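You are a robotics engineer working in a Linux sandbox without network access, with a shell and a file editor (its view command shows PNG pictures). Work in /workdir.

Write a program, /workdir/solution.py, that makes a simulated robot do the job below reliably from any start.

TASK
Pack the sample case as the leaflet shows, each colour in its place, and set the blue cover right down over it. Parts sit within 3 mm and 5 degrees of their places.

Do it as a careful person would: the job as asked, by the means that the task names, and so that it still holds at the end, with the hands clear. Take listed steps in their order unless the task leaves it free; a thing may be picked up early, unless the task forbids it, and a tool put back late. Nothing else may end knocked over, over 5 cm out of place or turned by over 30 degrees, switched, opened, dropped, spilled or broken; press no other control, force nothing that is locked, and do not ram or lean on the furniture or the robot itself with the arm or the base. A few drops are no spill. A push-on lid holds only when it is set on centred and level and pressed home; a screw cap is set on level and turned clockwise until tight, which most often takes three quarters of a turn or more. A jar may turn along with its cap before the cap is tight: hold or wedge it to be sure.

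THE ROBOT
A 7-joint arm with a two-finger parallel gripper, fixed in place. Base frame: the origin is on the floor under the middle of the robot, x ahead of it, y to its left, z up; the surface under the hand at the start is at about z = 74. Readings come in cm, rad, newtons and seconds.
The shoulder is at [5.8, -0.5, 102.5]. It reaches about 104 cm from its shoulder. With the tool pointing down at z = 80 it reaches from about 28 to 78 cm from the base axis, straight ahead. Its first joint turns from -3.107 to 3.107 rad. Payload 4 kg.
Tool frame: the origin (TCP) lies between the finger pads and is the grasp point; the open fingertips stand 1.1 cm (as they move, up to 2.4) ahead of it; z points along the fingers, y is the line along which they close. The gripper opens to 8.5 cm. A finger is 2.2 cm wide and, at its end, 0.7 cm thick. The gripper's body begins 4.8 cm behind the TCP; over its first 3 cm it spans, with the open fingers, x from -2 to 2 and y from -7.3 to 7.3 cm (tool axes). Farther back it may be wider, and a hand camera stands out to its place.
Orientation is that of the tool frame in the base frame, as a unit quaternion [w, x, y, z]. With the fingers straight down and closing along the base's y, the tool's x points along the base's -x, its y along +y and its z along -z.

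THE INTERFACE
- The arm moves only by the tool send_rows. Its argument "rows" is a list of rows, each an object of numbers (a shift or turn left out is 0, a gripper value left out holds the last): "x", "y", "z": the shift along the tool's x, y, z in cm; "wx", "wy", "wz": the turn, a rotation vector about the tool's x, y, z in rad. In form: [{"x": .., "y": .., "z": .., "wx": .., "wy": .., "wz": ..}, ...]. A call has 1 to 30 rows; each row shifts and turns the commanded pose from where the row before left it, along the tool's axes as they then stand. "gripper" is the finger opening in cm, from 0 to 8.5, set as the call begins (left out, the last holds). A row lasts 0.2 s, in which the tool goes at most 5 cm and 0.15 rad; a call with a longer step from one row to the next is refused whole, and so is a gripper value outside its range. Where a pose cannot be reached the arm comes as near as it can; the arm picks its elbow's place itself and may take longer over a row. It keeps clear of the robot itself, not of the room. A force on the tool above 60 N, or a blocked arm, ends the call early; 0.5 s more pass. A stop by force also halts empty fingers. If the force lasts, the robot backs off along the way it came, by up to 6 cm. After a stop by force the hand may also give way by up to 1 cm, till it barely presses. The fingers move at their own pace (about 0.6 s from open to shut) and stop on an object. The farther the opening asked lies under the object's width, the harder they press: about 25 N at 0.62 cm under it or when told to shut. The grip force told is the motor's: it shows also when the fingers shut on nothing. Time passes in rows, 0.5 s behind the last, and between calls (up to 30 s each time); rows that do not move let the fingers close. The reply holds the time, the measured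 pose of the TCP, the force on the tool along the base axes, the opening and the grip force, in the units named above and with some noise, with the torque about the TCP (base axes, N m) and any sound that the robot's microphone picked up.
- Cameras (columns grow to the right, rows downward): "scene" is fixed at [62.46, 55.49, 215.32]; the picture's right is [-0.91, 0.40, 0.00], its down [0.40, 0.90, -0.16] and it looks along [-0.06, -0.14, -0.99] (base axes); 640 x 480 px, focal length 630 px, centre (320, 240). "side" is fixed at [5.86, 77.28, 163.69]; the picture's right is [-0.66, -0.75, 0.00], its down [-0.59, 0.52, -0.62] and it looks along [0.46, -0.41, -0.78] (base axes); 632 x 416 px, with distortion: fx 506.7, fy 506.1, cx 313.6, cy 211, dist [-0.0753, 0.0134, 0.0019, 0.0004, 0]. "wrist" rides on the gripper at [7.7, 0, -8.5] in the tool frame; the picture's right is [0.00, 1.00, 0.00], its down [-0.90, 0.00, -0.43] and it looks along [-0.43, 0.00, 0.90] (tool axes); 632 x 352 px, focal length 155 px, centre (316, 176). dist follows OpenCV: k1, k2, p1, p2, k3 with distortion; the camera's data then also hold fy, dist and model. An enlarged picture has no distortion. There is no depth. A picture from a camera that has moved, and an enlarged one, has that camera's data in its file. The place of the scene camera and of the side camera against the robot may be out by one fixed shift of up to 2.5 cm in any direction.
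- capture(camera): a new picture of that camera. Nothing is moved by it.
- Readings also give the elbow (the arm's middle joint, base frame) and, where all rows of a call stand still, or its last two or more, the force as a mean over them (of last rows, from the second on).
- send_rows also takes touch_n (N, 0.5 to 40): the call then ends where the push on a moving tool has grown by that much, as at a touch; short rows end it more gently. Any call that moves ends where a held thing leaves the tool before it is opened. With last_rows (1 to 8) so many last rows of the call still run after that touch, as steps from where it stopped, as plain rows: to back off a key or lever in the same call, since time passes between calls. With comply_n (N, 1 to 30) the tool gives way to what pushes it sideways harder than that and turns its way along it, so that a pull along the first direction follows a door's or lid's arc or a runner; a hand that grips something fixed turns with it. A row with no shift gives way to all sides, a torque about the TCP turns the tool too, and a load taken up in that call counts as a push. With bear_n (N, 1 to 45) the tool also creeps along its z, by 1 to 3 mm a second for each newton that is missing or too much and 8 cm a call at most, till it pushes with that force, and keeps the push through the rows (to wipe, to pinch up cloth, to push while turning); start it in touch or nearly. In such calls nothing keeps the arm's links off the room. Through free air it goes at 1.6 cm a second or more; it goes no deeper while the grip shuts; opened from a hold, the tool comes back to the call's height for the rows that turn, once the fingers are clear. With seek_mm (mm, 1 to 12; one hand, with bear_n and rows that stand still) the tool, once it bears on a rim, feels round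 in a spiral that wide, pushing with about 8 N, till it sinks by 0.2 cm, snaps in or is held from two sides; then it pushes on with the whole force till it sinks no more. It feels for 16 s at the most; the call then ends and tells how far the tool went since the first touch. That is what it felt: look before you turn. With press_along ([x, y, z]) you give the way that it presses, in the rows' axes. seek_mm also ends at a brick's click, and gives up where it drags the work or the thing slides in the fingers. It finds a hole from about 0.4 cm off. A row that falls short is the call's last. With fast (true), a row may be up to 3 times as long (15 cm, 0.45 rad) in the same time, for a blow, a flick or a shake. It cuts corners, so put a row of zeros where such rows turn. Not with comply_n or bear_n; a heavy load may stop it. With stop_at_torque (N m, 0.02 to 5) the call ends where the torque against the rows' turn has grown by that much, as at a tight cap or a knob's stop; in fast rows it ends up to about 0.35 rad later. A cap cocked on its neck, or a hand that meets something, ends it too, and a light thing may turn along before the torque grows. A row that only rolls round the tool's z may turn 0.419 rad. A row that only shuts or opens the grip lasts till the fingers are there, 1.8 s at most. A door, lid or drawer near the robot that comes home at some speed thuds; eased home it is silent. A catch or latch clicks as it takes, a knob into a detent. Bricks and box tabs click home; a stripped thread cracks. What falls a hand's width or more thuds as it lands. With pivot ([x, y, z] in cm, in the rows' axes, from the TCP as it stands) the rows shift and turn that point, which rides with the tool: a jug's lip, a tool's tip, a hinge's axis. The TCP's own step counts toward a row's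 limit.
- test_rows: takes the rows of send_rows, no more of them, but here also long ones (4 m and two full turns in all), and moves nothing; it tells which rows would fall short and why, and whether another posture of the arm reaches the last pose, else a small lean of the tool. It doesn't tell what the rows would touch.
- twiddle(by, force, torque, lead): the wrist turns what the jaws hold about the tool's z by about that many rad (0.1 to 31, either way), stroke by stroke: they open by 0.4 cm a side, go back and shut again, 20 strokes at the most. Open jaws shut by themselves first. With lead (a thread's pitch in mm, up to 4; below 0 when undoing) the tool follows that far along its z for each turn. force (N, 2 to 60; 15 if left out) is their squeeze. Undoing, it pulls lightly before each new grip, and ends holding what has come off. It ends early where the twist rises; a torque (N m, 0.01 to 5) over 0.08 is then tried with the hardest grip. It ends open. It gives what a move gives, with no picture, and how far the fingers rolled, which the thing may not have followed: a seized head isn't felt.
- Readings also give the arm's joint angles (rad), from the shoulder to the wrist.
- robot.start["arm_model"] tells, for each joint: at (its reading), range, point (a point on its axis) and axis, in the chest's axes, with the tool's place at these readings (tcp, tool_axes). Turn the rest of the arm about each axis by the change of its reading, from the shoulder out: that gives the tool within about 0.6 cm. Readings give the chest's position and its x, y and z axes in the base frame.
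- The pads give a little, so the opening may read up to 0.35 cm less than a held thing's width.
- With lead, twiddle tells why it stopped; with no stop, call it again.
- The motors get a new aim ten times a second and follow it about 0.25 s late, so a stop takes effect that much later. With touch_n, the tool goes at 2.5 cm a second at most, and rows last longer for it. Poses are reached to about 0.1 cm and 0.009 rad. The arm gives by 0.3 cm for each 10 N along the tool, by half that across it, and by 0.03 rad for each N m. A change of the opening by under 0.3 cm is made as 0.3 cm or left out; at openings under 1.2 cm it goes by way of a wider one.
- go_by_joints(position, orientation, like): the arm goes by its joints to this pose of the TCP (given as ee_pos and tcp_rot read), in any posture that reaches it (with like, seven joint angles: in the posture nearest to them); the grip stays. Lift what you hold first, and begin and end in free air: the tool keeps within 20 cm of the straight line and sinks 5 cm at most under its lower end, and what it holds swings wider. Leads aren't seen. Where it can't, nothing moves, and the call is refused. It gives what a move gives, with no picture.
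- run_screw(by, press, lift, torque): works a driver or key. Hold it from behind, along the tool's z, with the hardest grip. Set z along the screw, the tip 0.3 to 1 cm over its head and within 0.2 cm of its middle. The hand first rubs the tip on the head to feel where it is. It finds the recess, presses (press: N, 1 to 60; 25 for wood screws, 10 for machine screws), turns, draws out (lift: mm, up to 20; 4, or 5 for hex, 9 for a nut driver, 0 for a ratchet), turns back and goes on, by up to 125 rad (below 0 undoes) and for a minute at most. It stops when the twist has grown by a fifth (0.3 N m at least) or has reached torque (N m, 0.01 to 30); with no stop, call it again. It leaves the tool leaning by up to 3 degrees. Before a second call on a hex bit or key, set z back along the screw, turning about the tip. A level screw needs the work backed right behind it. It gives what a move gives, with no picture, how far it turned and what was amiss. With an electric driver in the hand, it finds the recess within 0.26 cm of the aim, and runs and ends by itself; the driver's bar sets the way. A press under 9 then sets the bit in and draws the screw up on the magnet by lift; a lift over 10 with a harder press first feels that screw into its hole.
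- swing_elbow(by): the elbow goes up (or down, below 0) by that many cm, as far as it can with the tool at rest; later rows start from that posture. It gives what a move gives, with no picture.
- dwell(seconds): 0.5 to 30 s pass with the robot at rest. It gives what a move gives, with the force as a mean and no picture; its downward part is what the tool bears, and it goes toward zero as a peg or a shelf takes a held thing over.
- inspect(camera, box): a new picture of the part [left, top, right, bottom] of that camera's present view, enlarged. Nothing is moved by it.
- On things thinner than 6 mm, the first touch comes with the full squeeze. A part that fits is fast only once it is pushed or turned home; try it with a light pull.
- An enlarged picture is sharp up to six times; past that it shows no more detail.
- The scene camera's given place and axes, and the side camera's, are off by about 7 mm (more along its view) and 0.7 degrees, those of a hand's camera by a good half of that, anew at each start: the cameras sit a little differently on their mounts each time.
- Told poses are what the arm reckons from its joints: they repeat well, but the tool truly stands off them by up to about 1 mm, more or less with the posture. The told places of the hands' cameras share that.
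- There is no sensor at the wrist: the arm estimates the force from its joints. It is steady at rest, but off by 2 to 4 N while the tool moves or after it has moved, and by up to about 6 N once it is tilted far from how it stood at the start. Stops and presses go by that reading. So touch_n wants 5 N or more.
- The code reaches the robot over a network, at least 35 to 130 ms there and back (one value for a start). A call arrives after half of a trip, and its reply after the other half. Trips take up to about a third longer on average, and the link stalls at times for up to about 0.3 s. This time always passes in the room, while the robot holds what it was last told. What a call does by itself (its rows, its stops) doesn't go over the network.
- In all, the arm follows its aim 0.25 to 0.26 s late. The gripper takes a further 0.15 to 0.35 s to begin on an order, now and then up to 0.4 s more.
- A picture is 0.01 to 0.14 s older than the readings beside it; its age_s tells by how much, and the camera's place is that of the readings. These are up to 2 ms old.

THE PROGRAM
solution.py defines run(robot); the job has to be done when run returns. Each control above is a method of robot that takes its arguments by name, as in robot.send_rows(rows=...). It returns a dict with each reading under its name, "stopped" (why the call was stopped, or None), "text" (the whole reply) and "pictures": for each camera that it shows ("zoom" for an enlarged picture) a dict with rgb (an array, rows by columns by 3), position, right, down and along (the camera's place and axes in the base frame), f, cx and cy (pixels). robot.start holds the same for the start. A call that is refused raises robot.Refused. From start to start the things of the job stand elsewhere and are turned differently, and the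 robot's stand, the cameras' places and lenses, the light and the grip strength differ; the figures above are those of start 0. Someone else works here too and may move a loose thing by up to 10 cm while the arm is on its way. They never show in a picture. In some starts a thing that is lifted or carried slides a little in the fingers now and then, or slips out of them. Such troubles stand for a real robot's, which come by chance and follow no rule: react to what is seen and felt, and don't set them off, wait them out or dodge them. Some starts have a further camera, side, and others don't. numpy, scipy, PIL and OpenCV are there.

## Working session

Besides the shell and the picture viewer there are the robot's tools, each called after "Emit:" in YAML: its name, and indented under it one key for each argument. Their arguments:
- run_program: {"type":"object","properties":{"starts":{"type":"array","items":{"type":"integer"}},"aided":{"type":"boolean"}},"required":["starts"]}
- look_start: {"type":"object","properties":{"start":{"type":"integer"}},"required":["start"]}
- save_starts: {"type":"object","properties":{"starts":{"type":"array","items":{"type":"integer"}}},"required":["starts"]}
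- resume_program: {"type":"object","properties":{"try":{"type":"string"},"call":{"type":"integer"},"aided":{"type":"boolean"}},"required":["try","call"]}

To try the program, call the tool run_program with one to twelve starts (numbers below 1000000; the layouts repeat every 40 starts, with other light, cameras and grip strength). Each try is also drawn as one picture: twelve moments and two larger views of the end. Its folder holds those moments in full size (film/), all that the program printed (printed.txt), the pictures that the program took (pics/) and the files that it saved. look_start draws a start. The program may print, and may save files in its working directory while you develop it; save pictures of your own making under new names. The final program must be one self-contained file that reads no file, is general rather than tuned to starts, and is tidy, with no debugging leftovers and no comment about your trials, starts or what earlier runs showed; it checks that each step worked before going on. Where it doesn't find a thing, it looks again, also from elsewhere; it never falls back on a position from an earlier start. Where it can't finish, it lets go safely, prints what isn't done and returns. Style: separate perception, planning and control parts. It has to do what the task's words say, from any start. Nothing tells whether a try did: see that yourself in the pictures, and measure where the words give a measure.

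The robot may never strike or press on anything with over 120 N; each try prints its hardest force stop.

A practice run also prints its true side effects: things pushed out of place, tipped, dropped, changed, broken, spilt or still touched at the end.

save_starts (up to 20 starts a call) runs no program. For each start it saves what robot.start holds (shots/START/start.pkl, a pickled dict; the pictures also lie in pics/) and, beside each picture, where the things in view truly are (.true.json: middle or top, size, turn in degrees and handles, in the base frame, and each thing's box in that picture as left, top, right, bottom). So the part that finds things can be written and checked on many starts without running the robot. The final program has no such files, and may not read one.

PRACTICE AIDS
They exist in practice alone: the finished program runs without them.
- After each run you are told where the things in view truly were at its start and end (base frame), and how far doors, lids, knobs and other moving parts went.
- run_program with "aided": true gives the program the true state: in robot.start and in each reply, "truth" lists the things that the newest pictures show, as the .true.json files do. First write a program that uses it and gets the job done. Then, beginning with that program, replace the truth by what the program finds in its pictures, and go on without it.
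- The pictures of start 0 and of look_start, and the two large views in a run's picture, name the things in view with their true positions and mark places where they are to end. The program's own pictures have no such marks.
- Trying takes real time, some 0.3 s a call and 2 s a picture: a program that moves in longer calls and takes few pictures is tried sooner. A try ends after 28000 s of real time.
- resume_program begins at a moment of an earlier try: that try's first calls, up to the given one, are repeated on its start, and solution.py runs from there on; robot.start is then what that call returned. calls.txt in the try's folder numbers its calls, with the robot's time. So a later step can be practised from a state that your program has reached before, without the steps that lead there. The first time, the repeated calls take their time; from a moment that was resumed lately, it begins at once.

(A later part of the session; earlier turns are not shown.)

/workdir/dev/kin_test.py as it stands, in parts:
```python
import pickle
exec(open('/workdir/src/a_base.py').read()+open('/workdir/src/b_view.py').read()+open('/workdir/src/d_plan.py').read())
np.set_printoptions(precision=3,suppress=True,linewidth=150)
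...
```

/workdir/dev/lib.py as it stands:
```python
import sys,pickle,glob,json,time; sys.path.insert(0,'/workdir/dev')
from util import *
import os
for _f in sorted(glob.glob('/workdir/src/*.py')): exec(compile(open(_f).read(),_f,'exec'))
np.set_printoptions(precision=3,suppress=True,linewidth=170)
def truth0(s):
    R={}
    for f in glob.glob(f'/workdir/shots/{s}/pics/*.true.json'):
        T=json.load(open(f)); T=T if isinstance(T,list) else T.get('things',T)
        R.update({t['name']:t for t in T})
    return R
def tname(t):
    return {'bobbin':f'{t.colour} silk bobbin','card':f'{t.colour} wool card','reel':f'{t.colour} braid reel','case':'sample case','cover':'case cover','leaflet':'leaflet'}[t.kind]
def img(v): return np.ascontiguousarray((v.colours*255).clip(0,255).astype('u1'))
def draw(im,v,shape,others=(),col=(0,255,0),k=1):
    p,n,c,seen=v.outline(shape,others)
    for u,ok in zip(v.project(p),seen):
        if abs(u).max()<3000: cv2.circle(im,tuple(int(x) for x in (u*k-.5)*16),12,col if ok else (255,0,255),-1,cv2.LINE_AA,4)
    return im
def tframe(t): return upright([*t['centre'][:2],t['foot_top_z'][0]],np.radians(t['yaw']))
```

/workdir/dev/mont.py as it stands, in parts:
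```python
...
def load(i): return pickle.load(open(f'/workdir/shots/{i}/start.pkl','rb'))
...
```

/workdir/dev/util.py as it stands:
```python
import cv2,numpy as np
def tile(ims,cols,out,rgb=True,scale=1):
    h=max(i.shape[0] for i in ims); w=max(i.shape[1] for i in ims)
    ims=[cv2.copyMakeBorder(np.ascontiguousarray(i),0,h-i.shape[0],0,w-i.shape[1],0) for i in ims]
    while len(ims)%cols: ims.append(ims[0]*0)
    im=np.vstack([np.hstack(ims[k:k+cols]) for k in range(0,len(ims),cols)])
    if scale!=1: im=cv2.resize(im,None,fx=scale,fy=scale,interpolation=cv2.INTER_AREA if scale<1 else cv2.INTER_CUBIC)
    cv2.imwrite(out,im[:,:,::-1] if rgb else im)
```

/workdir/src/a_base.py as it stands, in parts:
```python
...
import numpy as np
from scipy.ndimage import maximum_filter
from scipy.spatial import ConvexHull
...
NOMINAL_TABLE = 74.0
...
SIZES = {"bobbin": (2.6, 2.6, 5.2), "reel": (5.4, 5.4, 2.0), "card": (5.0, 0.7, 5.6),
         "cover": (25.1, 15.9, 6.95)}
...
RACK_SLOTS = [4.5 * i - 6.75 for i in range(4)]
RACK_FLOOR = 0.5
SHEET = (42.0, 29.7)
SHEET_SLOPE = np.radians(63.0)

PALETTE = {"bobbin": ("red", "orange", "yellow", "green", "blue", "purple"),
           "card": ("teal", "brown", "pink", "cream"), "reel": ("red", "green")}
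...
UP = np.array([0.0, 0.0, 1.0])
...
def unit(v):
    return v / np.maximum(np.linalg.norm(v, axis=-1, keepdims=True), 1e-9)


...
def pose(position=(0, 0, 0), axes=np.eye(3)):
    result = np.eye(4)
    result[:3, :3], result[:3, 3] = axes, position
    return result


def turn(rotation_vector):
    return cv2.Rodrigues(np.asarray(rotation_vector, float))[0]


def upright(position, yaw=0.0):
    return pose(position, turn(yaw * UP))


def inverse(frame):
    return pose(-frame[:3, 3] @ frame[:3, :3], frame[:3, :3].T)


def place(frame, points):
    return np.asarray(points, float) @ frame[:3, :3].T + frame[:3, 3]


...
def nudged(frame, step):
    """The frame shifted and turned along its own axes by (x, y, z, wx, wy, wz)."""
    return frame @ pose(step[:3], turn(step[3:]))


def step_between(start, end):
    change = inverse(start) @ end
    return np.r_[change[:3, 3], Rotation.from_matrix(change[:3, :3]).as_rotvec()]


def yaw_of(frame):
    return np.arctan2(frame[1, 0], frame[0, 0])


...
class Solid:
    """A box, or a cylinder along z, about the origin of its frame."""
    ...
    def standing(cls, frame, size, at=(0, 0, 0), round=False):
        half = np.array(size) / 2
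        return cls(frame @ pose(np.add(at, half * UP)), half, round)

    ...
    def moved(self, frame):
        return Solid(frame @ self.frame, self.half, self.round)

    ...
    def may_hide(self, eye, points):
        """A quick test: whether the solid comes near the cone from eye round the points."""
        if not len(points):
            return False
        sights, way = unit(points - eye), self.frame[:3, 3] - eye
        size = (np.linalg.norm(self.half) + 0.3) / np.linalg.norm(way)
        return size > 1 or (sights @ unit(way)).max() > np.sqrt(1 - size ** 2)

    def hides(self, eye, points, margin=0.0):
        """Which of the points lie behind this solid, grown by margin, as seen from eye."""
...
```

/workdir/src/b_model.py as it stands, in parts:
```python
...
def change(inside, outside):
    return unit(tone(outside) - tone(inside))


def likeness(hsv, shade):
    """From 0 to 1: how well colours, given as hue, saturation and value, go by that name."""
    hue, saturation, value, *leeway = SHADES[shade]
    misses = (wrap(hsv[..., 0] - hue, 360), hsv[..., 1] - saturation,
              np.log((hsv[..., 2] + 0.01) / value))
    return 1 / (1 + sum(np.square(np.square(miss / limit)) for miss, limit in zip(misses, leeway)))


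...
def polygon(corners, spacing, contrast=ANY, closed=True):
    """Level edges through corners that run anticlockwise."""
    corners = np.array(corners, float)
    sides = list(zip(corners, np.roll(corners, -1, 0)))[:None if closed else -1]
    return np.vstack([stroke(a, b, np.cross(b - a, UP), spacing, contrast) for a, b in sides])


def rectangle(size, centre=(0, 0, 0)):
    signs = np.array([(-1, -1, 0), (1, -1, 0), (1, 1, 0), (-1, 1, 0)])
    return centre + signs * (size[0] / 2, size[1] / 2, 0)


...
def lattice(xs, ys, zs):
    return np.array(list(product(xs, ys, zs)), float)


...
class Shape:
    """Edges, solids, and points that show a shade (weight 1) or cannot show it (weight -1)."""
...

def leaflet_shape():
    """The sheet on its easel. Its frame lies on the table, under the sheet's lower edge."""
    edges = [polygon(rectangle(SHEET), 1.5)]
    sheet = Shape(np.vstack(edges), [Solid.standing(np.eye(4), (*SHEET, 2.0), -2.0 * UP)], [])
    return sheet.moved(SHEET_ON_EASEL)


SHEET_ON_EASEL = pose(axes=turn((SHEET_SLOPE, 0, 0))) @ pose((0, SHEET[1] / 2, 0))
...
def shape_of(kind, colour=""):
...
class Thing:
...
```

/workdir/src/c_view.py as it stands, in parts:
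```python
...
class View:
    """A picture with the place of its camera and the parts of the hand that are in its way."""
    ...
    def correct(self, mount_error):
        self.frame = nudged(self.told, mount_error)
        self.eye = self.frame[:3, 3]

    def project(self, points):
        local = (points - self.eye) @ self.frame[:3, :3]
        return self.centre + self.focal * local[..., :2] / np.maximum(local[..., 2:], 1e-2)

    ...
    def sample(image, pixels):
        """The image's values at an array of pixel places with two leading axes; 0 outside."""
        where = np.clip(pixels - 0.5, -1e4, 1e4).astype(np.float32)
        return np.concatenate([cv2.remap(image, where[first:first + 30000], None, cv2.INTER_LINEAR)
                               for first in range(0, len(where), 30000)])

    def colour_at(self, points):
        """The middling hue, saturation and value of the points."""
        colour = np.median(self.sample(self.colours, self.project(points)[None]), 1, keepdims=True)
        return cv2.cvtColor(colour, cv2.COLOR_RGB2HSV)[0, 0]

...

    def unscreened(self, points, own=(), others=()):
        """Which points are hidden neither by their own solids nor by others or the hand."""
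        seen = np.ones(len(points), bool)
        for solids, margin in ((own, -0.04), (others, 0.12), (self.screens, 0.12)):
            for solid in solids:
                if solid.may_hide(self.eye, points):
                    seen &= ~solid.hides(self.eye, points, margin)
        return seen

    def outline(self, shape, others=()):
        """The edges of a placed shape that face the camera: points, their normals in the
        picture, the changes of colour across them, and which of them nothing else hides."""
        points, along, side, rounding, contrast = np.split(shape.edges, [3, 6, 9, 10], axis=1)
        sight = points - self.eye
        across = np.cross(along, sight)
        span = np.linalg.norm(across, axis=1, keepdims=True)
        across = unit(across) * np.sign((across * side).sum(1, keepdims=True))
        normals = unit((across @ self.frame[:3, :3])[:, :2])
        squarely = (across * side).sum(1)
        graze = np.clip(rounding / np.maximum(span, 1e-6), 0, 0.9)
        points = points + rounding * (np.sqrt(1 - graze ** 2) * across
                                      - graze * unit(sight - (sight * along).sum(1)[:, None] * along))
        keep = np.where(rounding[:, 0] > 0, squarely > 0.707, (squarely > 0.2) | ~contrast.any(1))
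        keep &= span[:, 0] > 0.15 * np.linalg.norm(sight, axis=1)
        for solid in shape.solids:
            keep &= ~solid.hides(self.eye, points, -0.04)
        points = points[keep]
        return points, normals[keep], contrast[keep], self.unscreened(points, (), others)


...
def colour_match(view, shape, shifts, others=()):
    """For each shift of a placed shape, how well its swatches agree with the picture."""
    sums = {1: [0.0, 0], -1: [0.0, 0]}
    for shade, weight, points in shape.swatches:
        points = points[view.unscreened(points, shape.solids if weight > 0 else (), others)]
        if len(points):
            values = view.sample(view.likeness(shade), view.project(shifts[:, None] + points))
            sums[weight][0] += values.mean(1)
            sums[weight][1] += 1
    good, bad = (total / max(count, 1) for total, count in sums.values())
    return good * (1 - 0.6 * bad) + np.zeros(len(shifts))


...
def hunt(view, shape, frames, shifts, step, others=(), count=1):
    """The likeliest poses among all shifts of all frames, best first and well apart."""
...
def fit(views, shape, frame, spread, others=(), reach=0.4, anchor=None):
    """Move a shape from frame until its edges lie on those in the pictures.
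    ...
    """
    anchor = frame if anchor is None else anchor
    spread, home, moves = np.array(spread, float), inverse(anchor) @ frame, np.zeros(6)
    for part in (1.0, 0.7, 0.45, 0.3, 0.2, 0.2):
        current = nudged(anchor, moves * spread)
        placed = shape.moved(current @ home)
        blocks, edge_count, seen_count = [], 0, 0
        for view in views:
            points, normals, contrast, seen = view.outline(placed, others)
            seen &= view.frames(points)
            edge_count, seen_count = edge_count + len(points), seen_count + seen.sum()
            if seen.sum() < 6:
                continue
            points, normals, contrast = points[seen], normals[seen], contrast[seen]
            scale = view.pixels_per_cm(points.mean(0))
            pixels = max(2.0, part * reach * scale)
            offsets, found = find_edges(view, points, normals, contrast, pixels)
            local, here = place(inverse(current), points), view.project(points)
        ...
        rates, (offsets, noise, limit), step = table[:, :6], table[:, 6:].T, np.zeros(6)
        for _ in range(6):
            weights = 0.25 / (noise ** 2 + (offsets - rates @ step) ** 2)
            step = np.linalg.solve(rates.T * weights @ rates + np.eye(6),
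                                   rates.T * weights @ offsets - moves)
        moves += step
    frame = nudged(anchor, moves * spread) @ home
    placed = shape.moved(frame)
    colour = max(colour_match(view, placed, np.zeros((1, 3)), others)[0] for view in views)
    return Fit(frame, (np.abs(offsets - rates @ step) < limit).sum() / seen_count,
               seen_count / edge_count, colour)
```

View /workdir/dev/out/a.png

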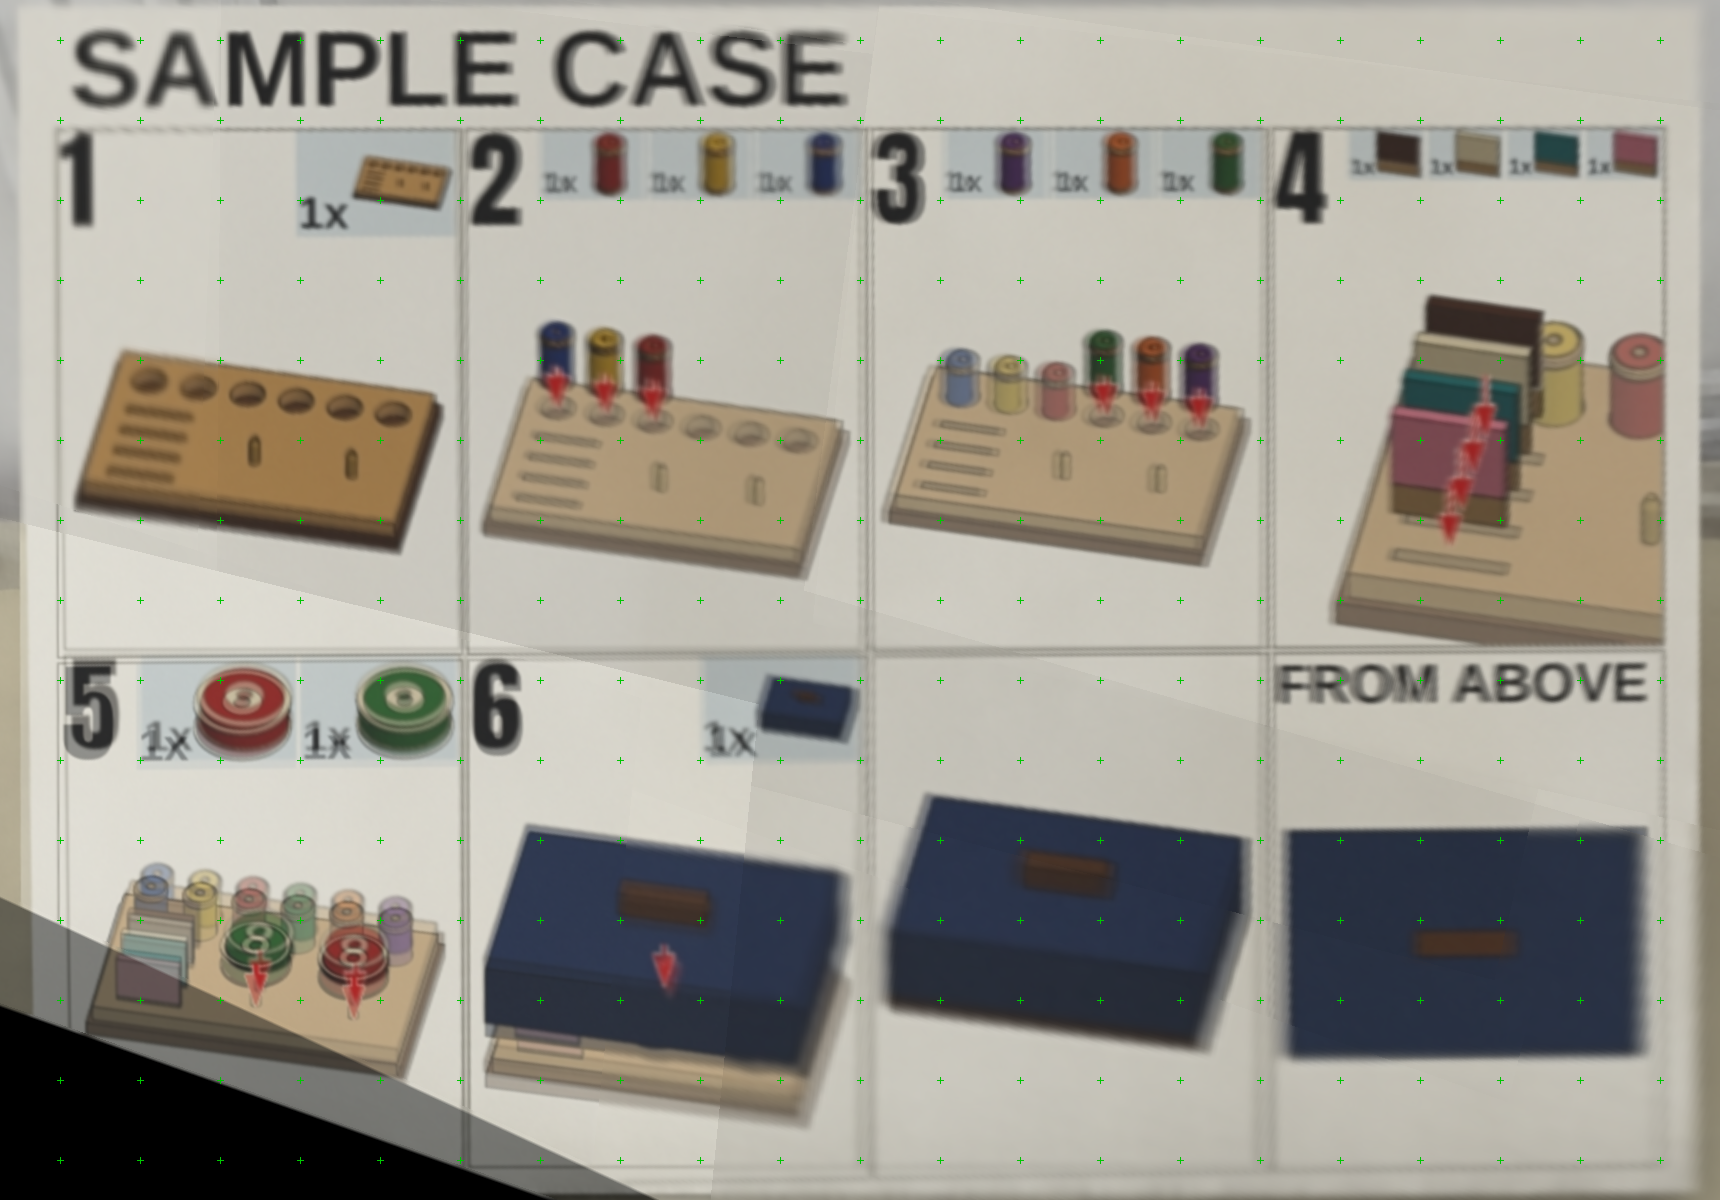

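```bash
cd /workdir && cat > dev/t4.py <<'E'
import numpy as np,cv2
H,_=cv2.findHomography(np.float32([(68,97),(1667,118),(1664,1165),(57,627),(1665,636),(862,1163)]),np.float32([(-20.1,11.8),(20.1,11.8),(20.1,-14.25),(-20.1,-1.23),(20.1,-1.23),(0,-14.25)]))
f=lambda P:[tuple(round(float(v),2) for v in q) for q in cv2.perspectiveTransform(np.float32([P]),H)[0]]
for P in ([(446,380),(440,365),(128,318),(78,465),(78,476),(401,526)],[(484,510),(806,557),(850,410)],[(889,503),(1208,550),(1251,403)],[(1395,450),(1335,590)],[(392,1057),(437,920)],[(844,856),(523,807),(476,945),(476,1014)],[(1248,826),(929,778),(884,912),(884,995),(1204,1043),(1247,905)],[(1647,821),(1287,819),(1287,1052),(1647,1052)],
 [(562,322),(610,329),(659,337),(1108,338),(1156,345),(1203,353)],[(1480,310),(1465,347),(1445,380),(1430,435)],[(246,917),(344,931)]): print(f(P))
E
python3 dev/t4.py
```

```text
[(-10.61, 4.91), (-10.77, 5.28), (-18.51, 6.36), (-19.66, 2.73), (-19.66, 2.46), (-11.66, 1.3)]
[(-9.61, 1.71), (-1.58, 0.61), (-0.53, 4.26)]
[(0.48, 1.96), (8.51, 0.86), (9.56, 4.53)]
[(13.21, 3.39), (11.72, -0.11)]
[(-11.65, -11.68), (-10.6, -8.34)]
[(-0.54, -6.74), (-8.53, -5.57), (-9.63, -8.95), (-9.6, -10.63)]
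[(9.57, -5.96), (1.56, -4.81), (0.48, -8.11), (0.5, -10.14), (8.5, -11.3), (9.56, -7.9)]
[(19.65, -5.79), (10.55, -5.78), (10.59, -11.51), (19.66, -11.49)]
[(-7.75, 6.37), (-6.55, 6.21), (-5.33, 6.02), (5.94, 6.11), (7.15, 5.95), (8.34, 5.76)]
[(15.35, 6.91), (14.98, 5.98), (14.47, 5.15), (14.1, 3.77)]
[(-15.31, -8.29), (-12.89, -8.62)]
```

```bash
cd /workdir && python3 - <<'E'
s=open('src/a_base.py').read()
s=s.replace('''SHEET_SLOPE = np.radians(63.0)
''','''SHEET_SLOPE = np.radians(60.0)
SHEET_FOOT = 0.8
# Outlines of the leaflet's drawings, anticlockwise, from the sheet's middle.
SHEET_DRAWINGS = [
    [(-10.77, 5.28), (-18.51, 6.36), (-19.66, 2.6), (-11.66, 1.3), (-10.61, 4.91)],
    [(-9.61, 1.71), (-1.58, 0.61), (-0.53, 4.26)], [(0.48, 1.96), (8.51, 0.86), (9.56, 4.53)],
    [(13.21, 3.39), (11.72, -0.11)], [(-11.65, -11.68), (-10.6, -8.34)],
    [(-0.54, -6.74), (-8.53, -5.57), (-9.63, -8.95), (-9.6, -10.63)],
    [(9.57, -5.96), (1.56, -4.81), (0.48, -8.11), (0.5, -10.14), (8.5, -11.3), (9.56, -7.9)],
    [(19.65, -5.79), (10.57, -5.79), (10.57, -11.5), (19.65, -11.5), (19.65, -5.79)]]
# Where the leaflet draws the part for each place, and the half size of the patch to be read.
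SHEET_PARTS = {
    "bobbin": ([(-7.75, 6.37), (-6.55, 6.21), (-5.33, 6.02), (5.94, 6.11), (7.15, 5.95),
                (8.34, 5.76)], (0.25, 0.5)),
    "card": ([(15.35, 6.91), (14.9, 5.98), (14.4, 5.15), (14.1, 3.77)], (0.5, 0.15)),
    "reel": ([(-15.31, -8.29), (-12.89, -8.62)], (0.65, 0.4))}
''')
open('src/a_base.py','w').write(s)
s=open('src/b_model.py').read()
a=s.index('def leaflet_shape'); b=s.index('@cache')
s=s[:a]+'''SHEET_ON_EASEL = pose(SHEET_FOOT * UP, turn((SHEET_SLOPE, 0, 0))) @ pose((0, SHEET[1] / 2, 0))


def leaflet_shape():
    """The sheet on its easel. Its frame lies on the table, under the sheet's lower edge."""
    edges = [polygon([(x, y, 0) for x, y in corners], 0.6, change("dark", "white"), False)
             for corners in SHEET_DRAWINGS]
    sheet = Shape(np.vstack([*edges, polygon(rectangle(SHEET), 4.0)]),
                  [Solid.standing(np.eye(4), (*SHEET, 1.0), -UP)],
                  [("blue", 1, lattice((-7.5, -2.5, 2.5, 7.5, 12, 18), (-7, -9.6), [0])),
                   ("white", 1, lattice((-6, 2, 8, 12, 18), (-3.7, -13.2), [0]))])
    return sheet.moved(SHEET_ON_EASEL)


'''+s[b:]
open('src/b_model.py','w').write(s)
s=open('src/c_view.py').read()
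s=s.replace('''    def unscreened(self, points, own=(), others=()):
        """Which points are hidden neither by their own solids nor by others or the hand."""
        seen = np.ones(len(points), bool)
        for solids, margin in ((own, -0.04), (others, 0.12), (self.screens, 0.12)):
            for solid in solids:
                if solid.may_hide(self.eye, points):
                    seen &= ~solid.hides(self.eye, points, margin)
        return seen
''','''    def unhidden(self, points, solids, margin=0.12):
        seen = np.ones(len(points), bool)
        for solid in solids:
            if solid.may_hide(self.eye, points):
                seen &= ~solid.hides(self.eye, points, margin)
        return seen
''')
s=s.replace('''        for solid in shape.solids:
            keep &= ~solid.hides(self.eye, points, -0.04)
        points = points[keep]
        return points, normals[keep], contrast[keep], self.unscreened(points, (), others)''','''        keep &= self.unhidden(points, shape.solids, -0.04)
        return points[keep], normals[keep], contrast[keep], self.unhidden(points[keep], others)''')
s=s.replace('''        points = points[view.unscreened(points, shape.solids if weight > 0 else (), others)]
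        if len(points):''','''        points = points[view.unhidden(points, shape.solids if weight > 0 else (), -0.1)
                        & view.unhidden(points, others)]
        if len(shifts) == 1:
            points = points[view.frames(points + shifts)]
        if len(points):''')
s=s.replace("view.outline(placed, others)\n            seen &=","view.outline(placed, [*others, *view.screens])\n            seen &=")
s=s.replace("colour = max(colour_match(view, placed, np.zeros((1, 3)), others)[0] for view in views)","colour = max(colour_match(view, placed, np.zeros((1, 3)), [*others, *view.screens])[0]\n                 for view in views)")
open('src/c_view.py','w').write(s)
E
cat > src/d_scene.py <<'E'
# =============================================================================
# Perception: what is where
# =============================================================================

ON_ITS_SIDE = turn((np.pi / 2, 0, 0))
# How a thing may rest on a level face: its frame, and the turn after which it looks the same.
RESTS = {
    "case": [(np.eye(4), 2 * np.pi)], "leaflet": [(np.eye(4), 2 * np.pi)],
    "rack": [(np.eye(4), np.pi)], "cover": [(np.eye(4), np.pi)],
    "bobbin": [(np.eye(4), 0), (pose(SIZES["bobbin"][0] / 2 * UP, ON_ITS_SIDE), np.pi)],
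    "reel": [(np.eye(4), 0), (pose(SIZES["reel"][0] / 2 * UP, ON_ITS_SIDE), np.pi)],
    "card": [(pose(SIZES["card"][1] / 2 * UP, ON_ITS_SIDE), 2 * np.pi)]}
SURE = 0.5                                      # the merit from which a fit is believed


def best_order(colours, names):
    """The order of the names that suits the colours best, and its lead over the next best."""
    misses = {name: [-np.log(likeness(colour, name)) for colour in colours] for name in names}
    costs = sorted((sum(misses[name][i] for i, name in enumerate(order)), order)
                   for order in permutations(names))
    return costs[0][1], costs[1][0] - costs[0][0]


def candidates(view, shape, rest, period, spots, step):
    """Scored poses of a shape that rests somewhere on a grid of spots."""
    resting = shape.moved(rest)
    shade, _, swatch = resting.swatches[0]
    hub = swatch.mean(0)
    size = np.linalg.norm(resting.edges[:, :2] - hub[:2], axis=1).max()
    yaws = np.linspace(0, period, max(1, int(period * size / step / 1.6)), endpoint=False)
    frames = [upright((0, 0, 0), yaw) @ pose((-hub[0], -hub[1], 0)) @ rest for yaw in yaws]
    share = view.sample(view.likeness(shade), view.project(spots + hub[2] * UP))
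    share = cv2.GaussianBlur(share, (0, 0), min(0.3 * size, 2.0) / step)
    count, labels = cv2.connectedComponents((share > 0.25).astype(np.uint8))
    patches = sorted(range(1, count), key=lambda label: -share[labels == label].max())
    return [entry for label in patches[:8]
            for entry in hunt(view, shape, frames, spots[labels == label], step, count=2)]


class Scene:
    """What is known of the things on the table."""

    def __init__(self):
        self.table = NOMINAL_TABLE
        self.leaflet, self.case = Thing("leaflet"), Thing("case")
        self.cover, self.rack = Thing("cover"), Thing("rack")
        self.parts = [Thing(kind, colour) for kind in PALETTE for colour in PALETTE[kind]]
        self.things = [self.leaflet, self.case, self.cover, self.rack, *self.parts]

    def solids(self, *left_out):
        return [solid for thing in self.things if thing not in left_out
                for solid in thing.solids()]

    def missing(self):
        return [thing for thing in self.things if thing.frame is None]

    def riders(self, thing):
        return [part for part in self.parts if part.packed and thing is self.case]

    def put(self, thing, frame):
        for rider in self.riders(thing):
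            rider.frame = frame @ inverse(thing.frame) @ rider.frame
        thing.frame = frame

    def rack_seats(self):
        return [upright((x, 0, RACK_FLOOR), np.pi / 2) for x in RACK_SLOTS]

    def _looks(self, thing):
        """The thing's shape with what it carries, and the solids of all else."""
        shape, riders = thing.shape, self.riders(thing)
        for rider in riders:
            shape += rider.shape.moved(inverse(thing.frame) @ rider.frame)
        if thing is self.rack:
            for seat in self.rack_seats():
                shape += shape_of("card").moved(seat)
            riders = [part for part in self.parts if part.kind == "card"]
        return shape, self.solids(thing, *riders)

    def _named(self, view, thing, frame):
        """Whether the thing's colour suits what is seen at frame better than its fellows'."""
        if not thing.colour:
            return True
        placed, hiding = thing.shape.moved(frame), [*self.solids(thing), *view.screens]
        points = placed.swatches[0][2]
        points = points[view.unhidden(points, placed.solids, -0.1) & view.unhidden(points, hiding)
                        & view.frames(points)]
        if not len(points):
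            return False
        colour = view.colour_at(points)
        return max(PALETTE[thing.kind], key=lambda name: likeness(colour, name)) == thing.colour

    def _fit_resting(self, views, thing, frame, reach, slack):
        shape, others = self._looks(thing)
        middle = place(frame, shape.solids[0].frame[:3, 3])
        return fit(views, shape, frame, (1, 1, slack, 0.02 * slack, 0.02 * slack, 0.2), others,
                   reach, pose(middle))

    def search(self, views, thing, near=None, radius=110.0, slack=0.05):
        """Find a thing that rests on the table. slack is the doubt about the camera's height."""
        shape, _ = self._looks(thing)
        step = 0.25 if thing in self.parts else 0.6
        ticks = np.arange(-radius, radius, step)
        middle = (0, 0) if near is None else near[:2]
        found = []
        for view in views:
            spots = np.dstack([*np.meshgrid(middle[0] + ticks, middle[1] + ticks),
                               np.full((len(ticks),) * 2, self.table)])
            shown = view.frames(spots[::8, ::8], -40) & (
                np.linalg.norm(spots[::8, ::8] - view.eye, axis=2) < 90)
            if shown.any():
                rows, columns = (slice(max(0, 8 * k.min() - 8), 8 * k.max() + 8)
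                                 for k in np.nonzero(shown))
                found += [(score, frame, view) for rest, period in RESTS[thing.kind]
                          for score, frame in candidates(view, shape, rest, period,
                                                         spots[rows, columns], step)]
        best = None
        for _, frame, view in sorted(found, key=lambda entry: -entry[0])[:6]:
            result = self._fit_resting([view], thing, frame, 1.5 * step, slack)
            if (result.merit > (best.merit if best else SURE) and result.in_view > 0.4
                    and self._named(view, thing, result.frame)):
                best = result
        if best:
            self.put(thing, best.frame)
        return best

    def search_rack(self, views):
        """Tell which card stands in which slot of the rack."""
        blank, seats = shape_of("card"), [self.rack.frame @ seat for seat in self.rack_seats()]
        cards = [part for part in self.parts if part.kind == "card"]
        colours = []
        for seat in seats:
            points = place(seat, lattice((-1.5, -0.5, 0.5, 1.5), [0], (4.4, 4.8, 5.2)))
            shown = [view for view in views if view.frames(points).all()]
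            if not shown:
                return
            colours.append(max(shown, key=lambda v: unit(v.eye - points[0])[2]).colour_at(points))
        order, _ = best_order(colours, PALETTE["card"])
        for card in cards:
            card.frame = seats[order.index(card.colour)]
        return colours, order


E
mv src/d_plan.py src/e_plan.py; mv src/e_control.py src/g_control.py
cat > dev/t5.py <<'E'
from lib import *
for s in (1,28,31):
    LOG,TR=pickle.load(open(f'runs/009_start{s}/log.pkl','rb'))
    V=[View(p,opening=8.5) for t,p in LOG if t=='survey']
    sc=Scene()
    for th in sc.things:
        t0=time.time()
        if th.kind=='card':
            if th.frame is None: print(sc.search_rack(V))
            r=None
        else: r=sc.search(V,th,slack=.5)
        e=''
        if th.frame is not None and th.kind!='rack': e=step_between(tframe(TR[tname(th)]),th.frame)
        print(s,th,r and np.array([r.merit,r.support,r.in_view,r.colour]).round(2),e,round(time.time()-t0,1))
    ims=[]
    for v in V:
        im=img(v)
        for th in sc.things:
            if th.frame is not None: draw(im,v,th.shape.moved(th.frame),sc.solids(th))
        ims.append(im)
    tile(ims,3,f'dev/out/s{s}.png')
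E
python3 dev/t5.py
```

```text
1 leaflet [0.97 0.99 0.62 0.97] [-0.276 -9.725 -0.073 -0.009  0.005  0.02 ] 2.8
1 case [0.69 0.72 1.   0.92] [ 0.293 -0.216 -0.072 -0.004  0.002  0.008] 5.0
1 cover [0.86 0.9  0.84 0.9 ] [-0.162 -0.534 -0.182  0.005  0.012 -3.131] 0.5
1 rack [0.7  0.76 0.85 0.84]  2.2
1 red bobbin None  0.3
1 orange bobbin None  0.3
1 yellow bobbin None  0.2
1 green bobbin None  0.3
1 blue bobbin [0.55 0.64 1.   0.74] [-0.304  0.15  -0.409  0.    -0.002  1.935] 1.0
1 purple bobbin [0.53 0.76 0.51 0.61] [-0.333  0.341 -0.234  0.003 -0.001  0.61 ] 0.2
([array([156.048,   0.199,   0.318], dtype=float32), array([23.935,  0.421,  0.341], dtype=float32), array([343.682,   0.343,   0.704], dtype=float32), array([41.763,  0.281,  0.386], dtype=float32)], ('teal', 'brown', 'pink', 'cream'))
1 teal card None [-0.25   0.202 -0.556  0.    -0.008 -3.134] 0.0
1 brown card None [-0.285  0.202 -0.579  0.    -0.008 -3.134] 0.0
1 pink card None [-0.32   0.202 -0.601  0.    -0.008 -3.134] 0.0
1 cream card None [-0.354  0.201 -0.624  0.    -0.008 -3.134] 0.0
1 red reel None  0.2
1 green reel [0.59 0.85 1.   0.49] [ 0.276  0.033 -0.222 -0.001 -0.    -1.424] 0.3
28 leaflet [0.95 0.96 0.84 0.97] [ 0.357 -9.366 -0.43  -0.004  0.     0.01 ] 3.5
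28 case [0.82 0.84 0.93 0.95] [ 0.042  0.26  -0.234  0.002 -0.003  0.001] 4.1
28 cover [0.9  0.94 0.91 0.93] [ 0.333 -0.102 -0.446 -0.008  0.003  3.137] 0.5
28 rack None  2.0
28 red bobbin [0.55 0.7  1.   0.62] [ 0.131  0.441 -0.431  0.005 -0.006  1.758] 0.3
28 orange bobbin [0.59 0.76 1.   0.61] [-0.183  0.53  -0.626  0.006 -0.007  2.377] 0.2
28 yellow bobbin [0.56 0.7  1.   0.63] [ 0.423 -0.439 -0.431 -0.006 -0.005 -0.432] 0.2
28 green bobbin [0.64 0.77 1.   0.69] [-0.377  0.231 -0.481 -0.003  0.001  3.078] 0.3
28 blue bobbin [0.53 0.67 1.   0.63] [-0.197  0.102 -0.374  0.     0.004  3.076] 1.4
28 purple bobbin [0.57 0.86 0.55 0.48] [ 0.32  -0.293 -0.074  0.001  0.001  0.065] 0.2Traceback (most recent call last):
  File "/workdir/dev/t5.py", line 9, in <module>
    if th.frame is None: print(sc.search_rack(V))
                               ~~~~~~~~~~~~~~^^^
  File "/workdir/src/d_scene.py", line 128, in search_rack
    blank, seats = shape_of("card"), [self.rack.frame @ seat for seat in self.rack_seats()]
                                      ~~~~~~~~~~~~~~~~^~~~~~
ValueError: matmul: Input operand 0 does not have enough dimensions (has 0, gufunc core with signature (n?,k),(k,m?)->(n?,m?) requires 1)
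```

```bash
cd /workdir && cat > dev/t6.py <<'E'
from lib import *
LOG,TR=pickle.load(open(f'runs/009_start1/log.pkl','rb'))
V=[View(p,opening=8.5) for t,p in LOG if t=='survey']
sc=Scene(); ims=[]
for th in sc.parts:
    if th.kind=='card': continue
    F=tframe(TR[tname(th)])
    for v in V:
        if not v.frames(F[None,:3,3],10)[0]: continue
        r=sc._fit_resting([v],th,F,.5,.5)
        print(th,np.array([r.merit,r.support,r.in_view,r.colour]).round(2),step_between(F,r.frame)[:3],v.colour_at(place(r.frame,th.shape.swatches[0][2][-8:])))
        K=8; im=draw(cv2.resize(img(v),None,fx=K,fy=K,interpolation=cv2.INTER_CUBIC),v,th.shape.moved(r.frame),k=K)
        im=cv2.copyMakeBorder(im,200,200,200,200,0); u=(v.project(F[:3,3]+2*UP)*K).astype(int)
        ims.append(im[u[1]:u[1]+400,u[0]:u[0]+400])
tile(ims[:12],4,'dev/out/a.png')
E
python3 dev/t6.py
```

```text
red bobbin [0.48 0.59 1.   0.65] [ 0.365 -0.319 -0.366] [4.037 0.664 0.706]
orange bobbin [0.47 0.75 0.3  0.8 ] [ 0.089 -0.518 -0.104] [0. 0. 0.]
orange bobbin [0.58 0.75 1.   0.59] [ 0.451 -0.215 -0.443] [25.642  0.683  0.874]
orange bobbin [0.36 0.49 1.   0.54] [ 0.085 -0.096 -0.508] [25.171  0.719  0.885]
yellow bobbin [0.46 0.57 1.   0.65] [-0.063 -0.295 -0.713] [47.794  0.728  0.856]
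yellow bobbin [0.38 0.68 0.25 0.73] [ 0.419 -0.206 -0.01 ] [0. 0. 0.]
green bobbin [0.5  0.61 1.   0.68] [ 0.265 -0.58  -0.467] [111.547   0.37    0.547]
green bobbin [0.29 0.44 1.   0.43] [ 0.017 -0.354 -0.292] [110.9     0.399   0.561]
blue bobbin [0.36 0.69 0.21 0.75] [-0.546 -0.272 -0.043] [0. 0. 0.]
blue bobbin [0.53 0.61 1.   0.76] [-0.201 -0.486 -0.419] [228.416   0.51    0.537]
blue bobbin [0.27 0.45 1.   0.35] [ 0.115  0.022 -0.207] [239.927   0.281   0.544]
blue bobbin [0.55 0.62 1.   0.79] [-0.232  0.385 -0.62 ] [229.608   0.521   0.584]
purple bobbin [0.49 0.81 0.46 0.5 ] [-0.168  0.482 -0.15 ] [0. 0. 0.]
purple bobbin [0.37 0.57 1.   0.43] [-0.336  0.014 -0.179] [279.125   0.411   0.562]
purple bobbin [0.51 0.66 1.   0.59] [ 0.028  0.146 -0.47 ] [277.509   0.457   0.56 ]
red reel [0.52 0.81 1.   0.4 ] [ 0.08   0.199 -0.189] [2.329 0.672 0.618]
green reel [0.59 0.82 1.   0.51] [ 0.268  0.042 -0.206] [127.362   0.466   0.439]
```

View /workdir/dev/out/a.png

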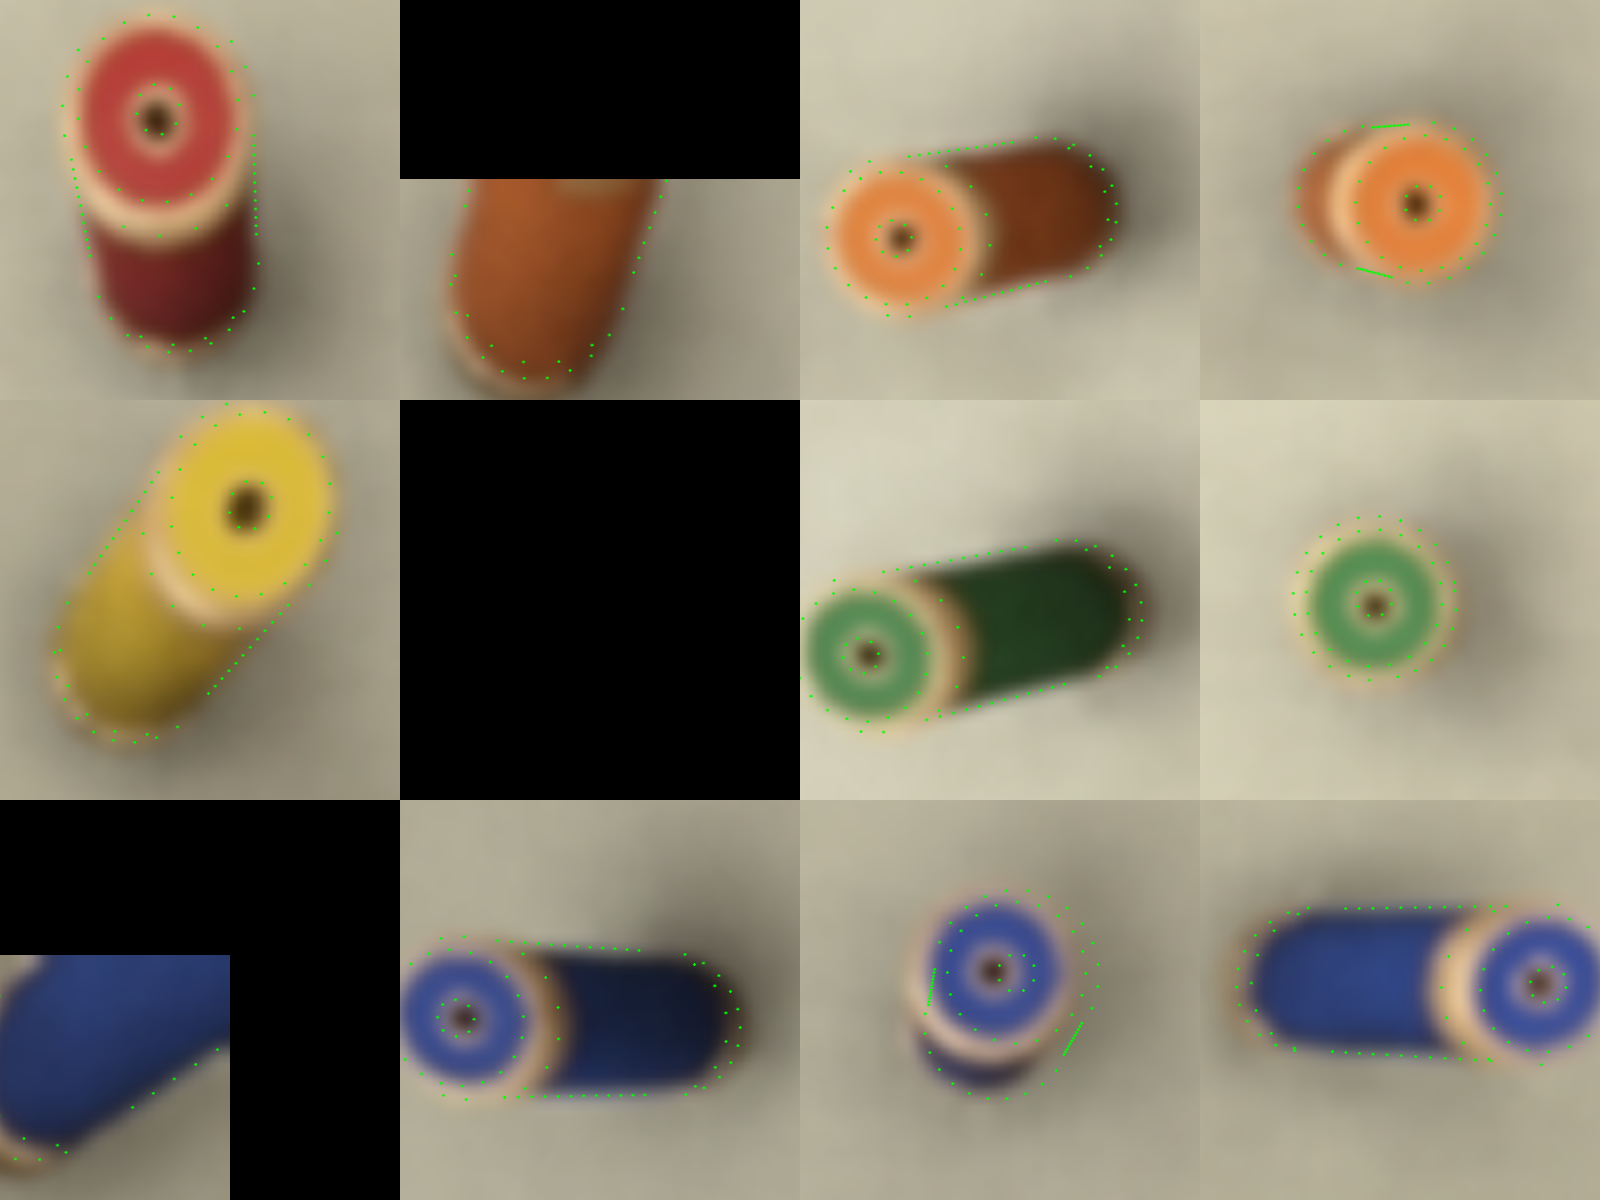

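```bash
cd /workdir && cat >> src/d_scene.py <<'E'
def calibrate(views, scene):
    """The hand camera's true seat, the table's height and the case's pose, from several views."""
    shape, others = scene.case.shape, scene.solids(scene.case)
    sightings = []
    for view in views:
        result = fit([view], shape, scene.case.frame, (2, 2, 2, 0.05, 0.05, 0.1), others, 1.0)
        result = fit([view], shape, result.frame, (2, 2, 2, 0.05, 0.05, 0.1), others, 0.2)
        if result.support > 0.6 and result.in_view > 0.5:
            sightings.append((view.told, inverse(view.frame) @ result.frame))
    if len(sightings) < 3:
        return None

    def misfit(values):
        case = upright(values[6:9], values[9])
        errors = [step_between(case, nudged(told, values[:6]) @ seen) for told, seen in sightings]
        return np.r_[(np.array(errors) / ([0.05] * 3 + [0.003] * 3)).ravel(),
                     values[:6] / ([0.6] * 3 + [0.01] * 3), (values[8] - NOMINAL_TABLE) / 0.15]

    guess = np.r_[np.zeros(6), scene.case.frame[:3, 3], yaw_of(scene.case.frame)]
    solution = least_squares(misfit, guess, loss="soft_l1", f_scale=2.0)
    return solution.x[:6], upright(solution.x[6:9], solution.x[9]), np.abs(solution.fun).max()


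E
sed -i 's/^from scipy.ndimage import maximum_filter/from scipy.optimize import least_squares/' src/a_base.py
cat > dev/t7.py <<'E'
from lib import *
for s in (1,28,31):
    LOG,TR=pickle.load(open(f'runs/009_start{s}/log.pkl','rb'))
    V=[View(p,opening=8.5) for t,p in LOG if t in('calib',)]
    sc=Scene(); sc.case.frame=tframe(TR['sample case'])
    m,C,e=calibrate(V,sc); print(s,m,step_between(sc.case.frame,C),e)
    V=[View(p,opening=8.5) for t,p in LOG if t in('calib','survey')]
    m,C,e=calibrate(V,sc); print(s,m,step_between(sc.case.frame,C),e)
L=pickle.load(open('runs/007_start2/log.pkl','rb')); TR=truth0(2)
V=[View(l[2]['pictures']['zoom'],opening=l[1]['width']) for l in L]
sc=Scene(); sc.case.frame=tframe(TR['sample case'])
m,C,e=calibrate(V[:7],sc); print(m,step_between(sc.case.frame,C),e)
for v in V: v.correct(m)
print([(i,l[0]) for i,l in enumerate(L)])
tile([img(v) for v in V[7:]],4,'dev/out/a.png',scale=.7)
E
python3 dev/t7.py
```

```text
1 [ 0.251  0.041 -0.207 -0.     0.006 -0.007] [0.04  0.141 0.009 0.    0.    0.017] 2.3889030289885835
1 [ 0.314  0.042 -0.206 -0.    -0.003  0.009] [0.054 0.118 0.005 0.    0.    0.   ] 5.272160275131149
28 [-0.099  0.13  -0.382 -0.    -0.001  0.001] [ 0.052  0.025 -0.023  0.     0.     0.   ] 2.227178524935706
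28 [-0.092  0.126 -0.492 -0.002 -0.003  0.003] [ 0.065  0.041  0.034  0.     0.    -0.002] 10.677709124605363
31 [0.434 0.045 0.401 0.004 0.003 0.002] [-0.028 -0.035  0.006  0.     0.    -0.013] 1.2482209609269614
31 [ 0.528  0.06   0.435  0.005  0.004 -0.005] [ 0.006 -0.017 -0.028  0.     0.    -0.006] 5.514652255372425
[ 0.199 -0.319  1.264  0.     0.005  0.004] [ 0.06  -0.003  0.02   0.     0.    -0.009] 2.107181934227628
[(0, 'case'), (1, 'case'), (2, 'case'), (3, 'case'), (4, 'case'), (5, 'case'), (6, 'case'), (7, 'case'), (8, 'case'), (9, 'case'), (10, 'cards'), (11, 'cards'), (12, 'cover'), (13, 'cover'), (14, 'cover'), (15, 'cover'), (16, 'bobbin'), (17, 'grip'), (18, 'fingers'), (19, 'grip'), (20, 'fingers'), (21, 'grip'), (22, 'fingers'), (23, 'grip'), (24, 'fingers')]
```

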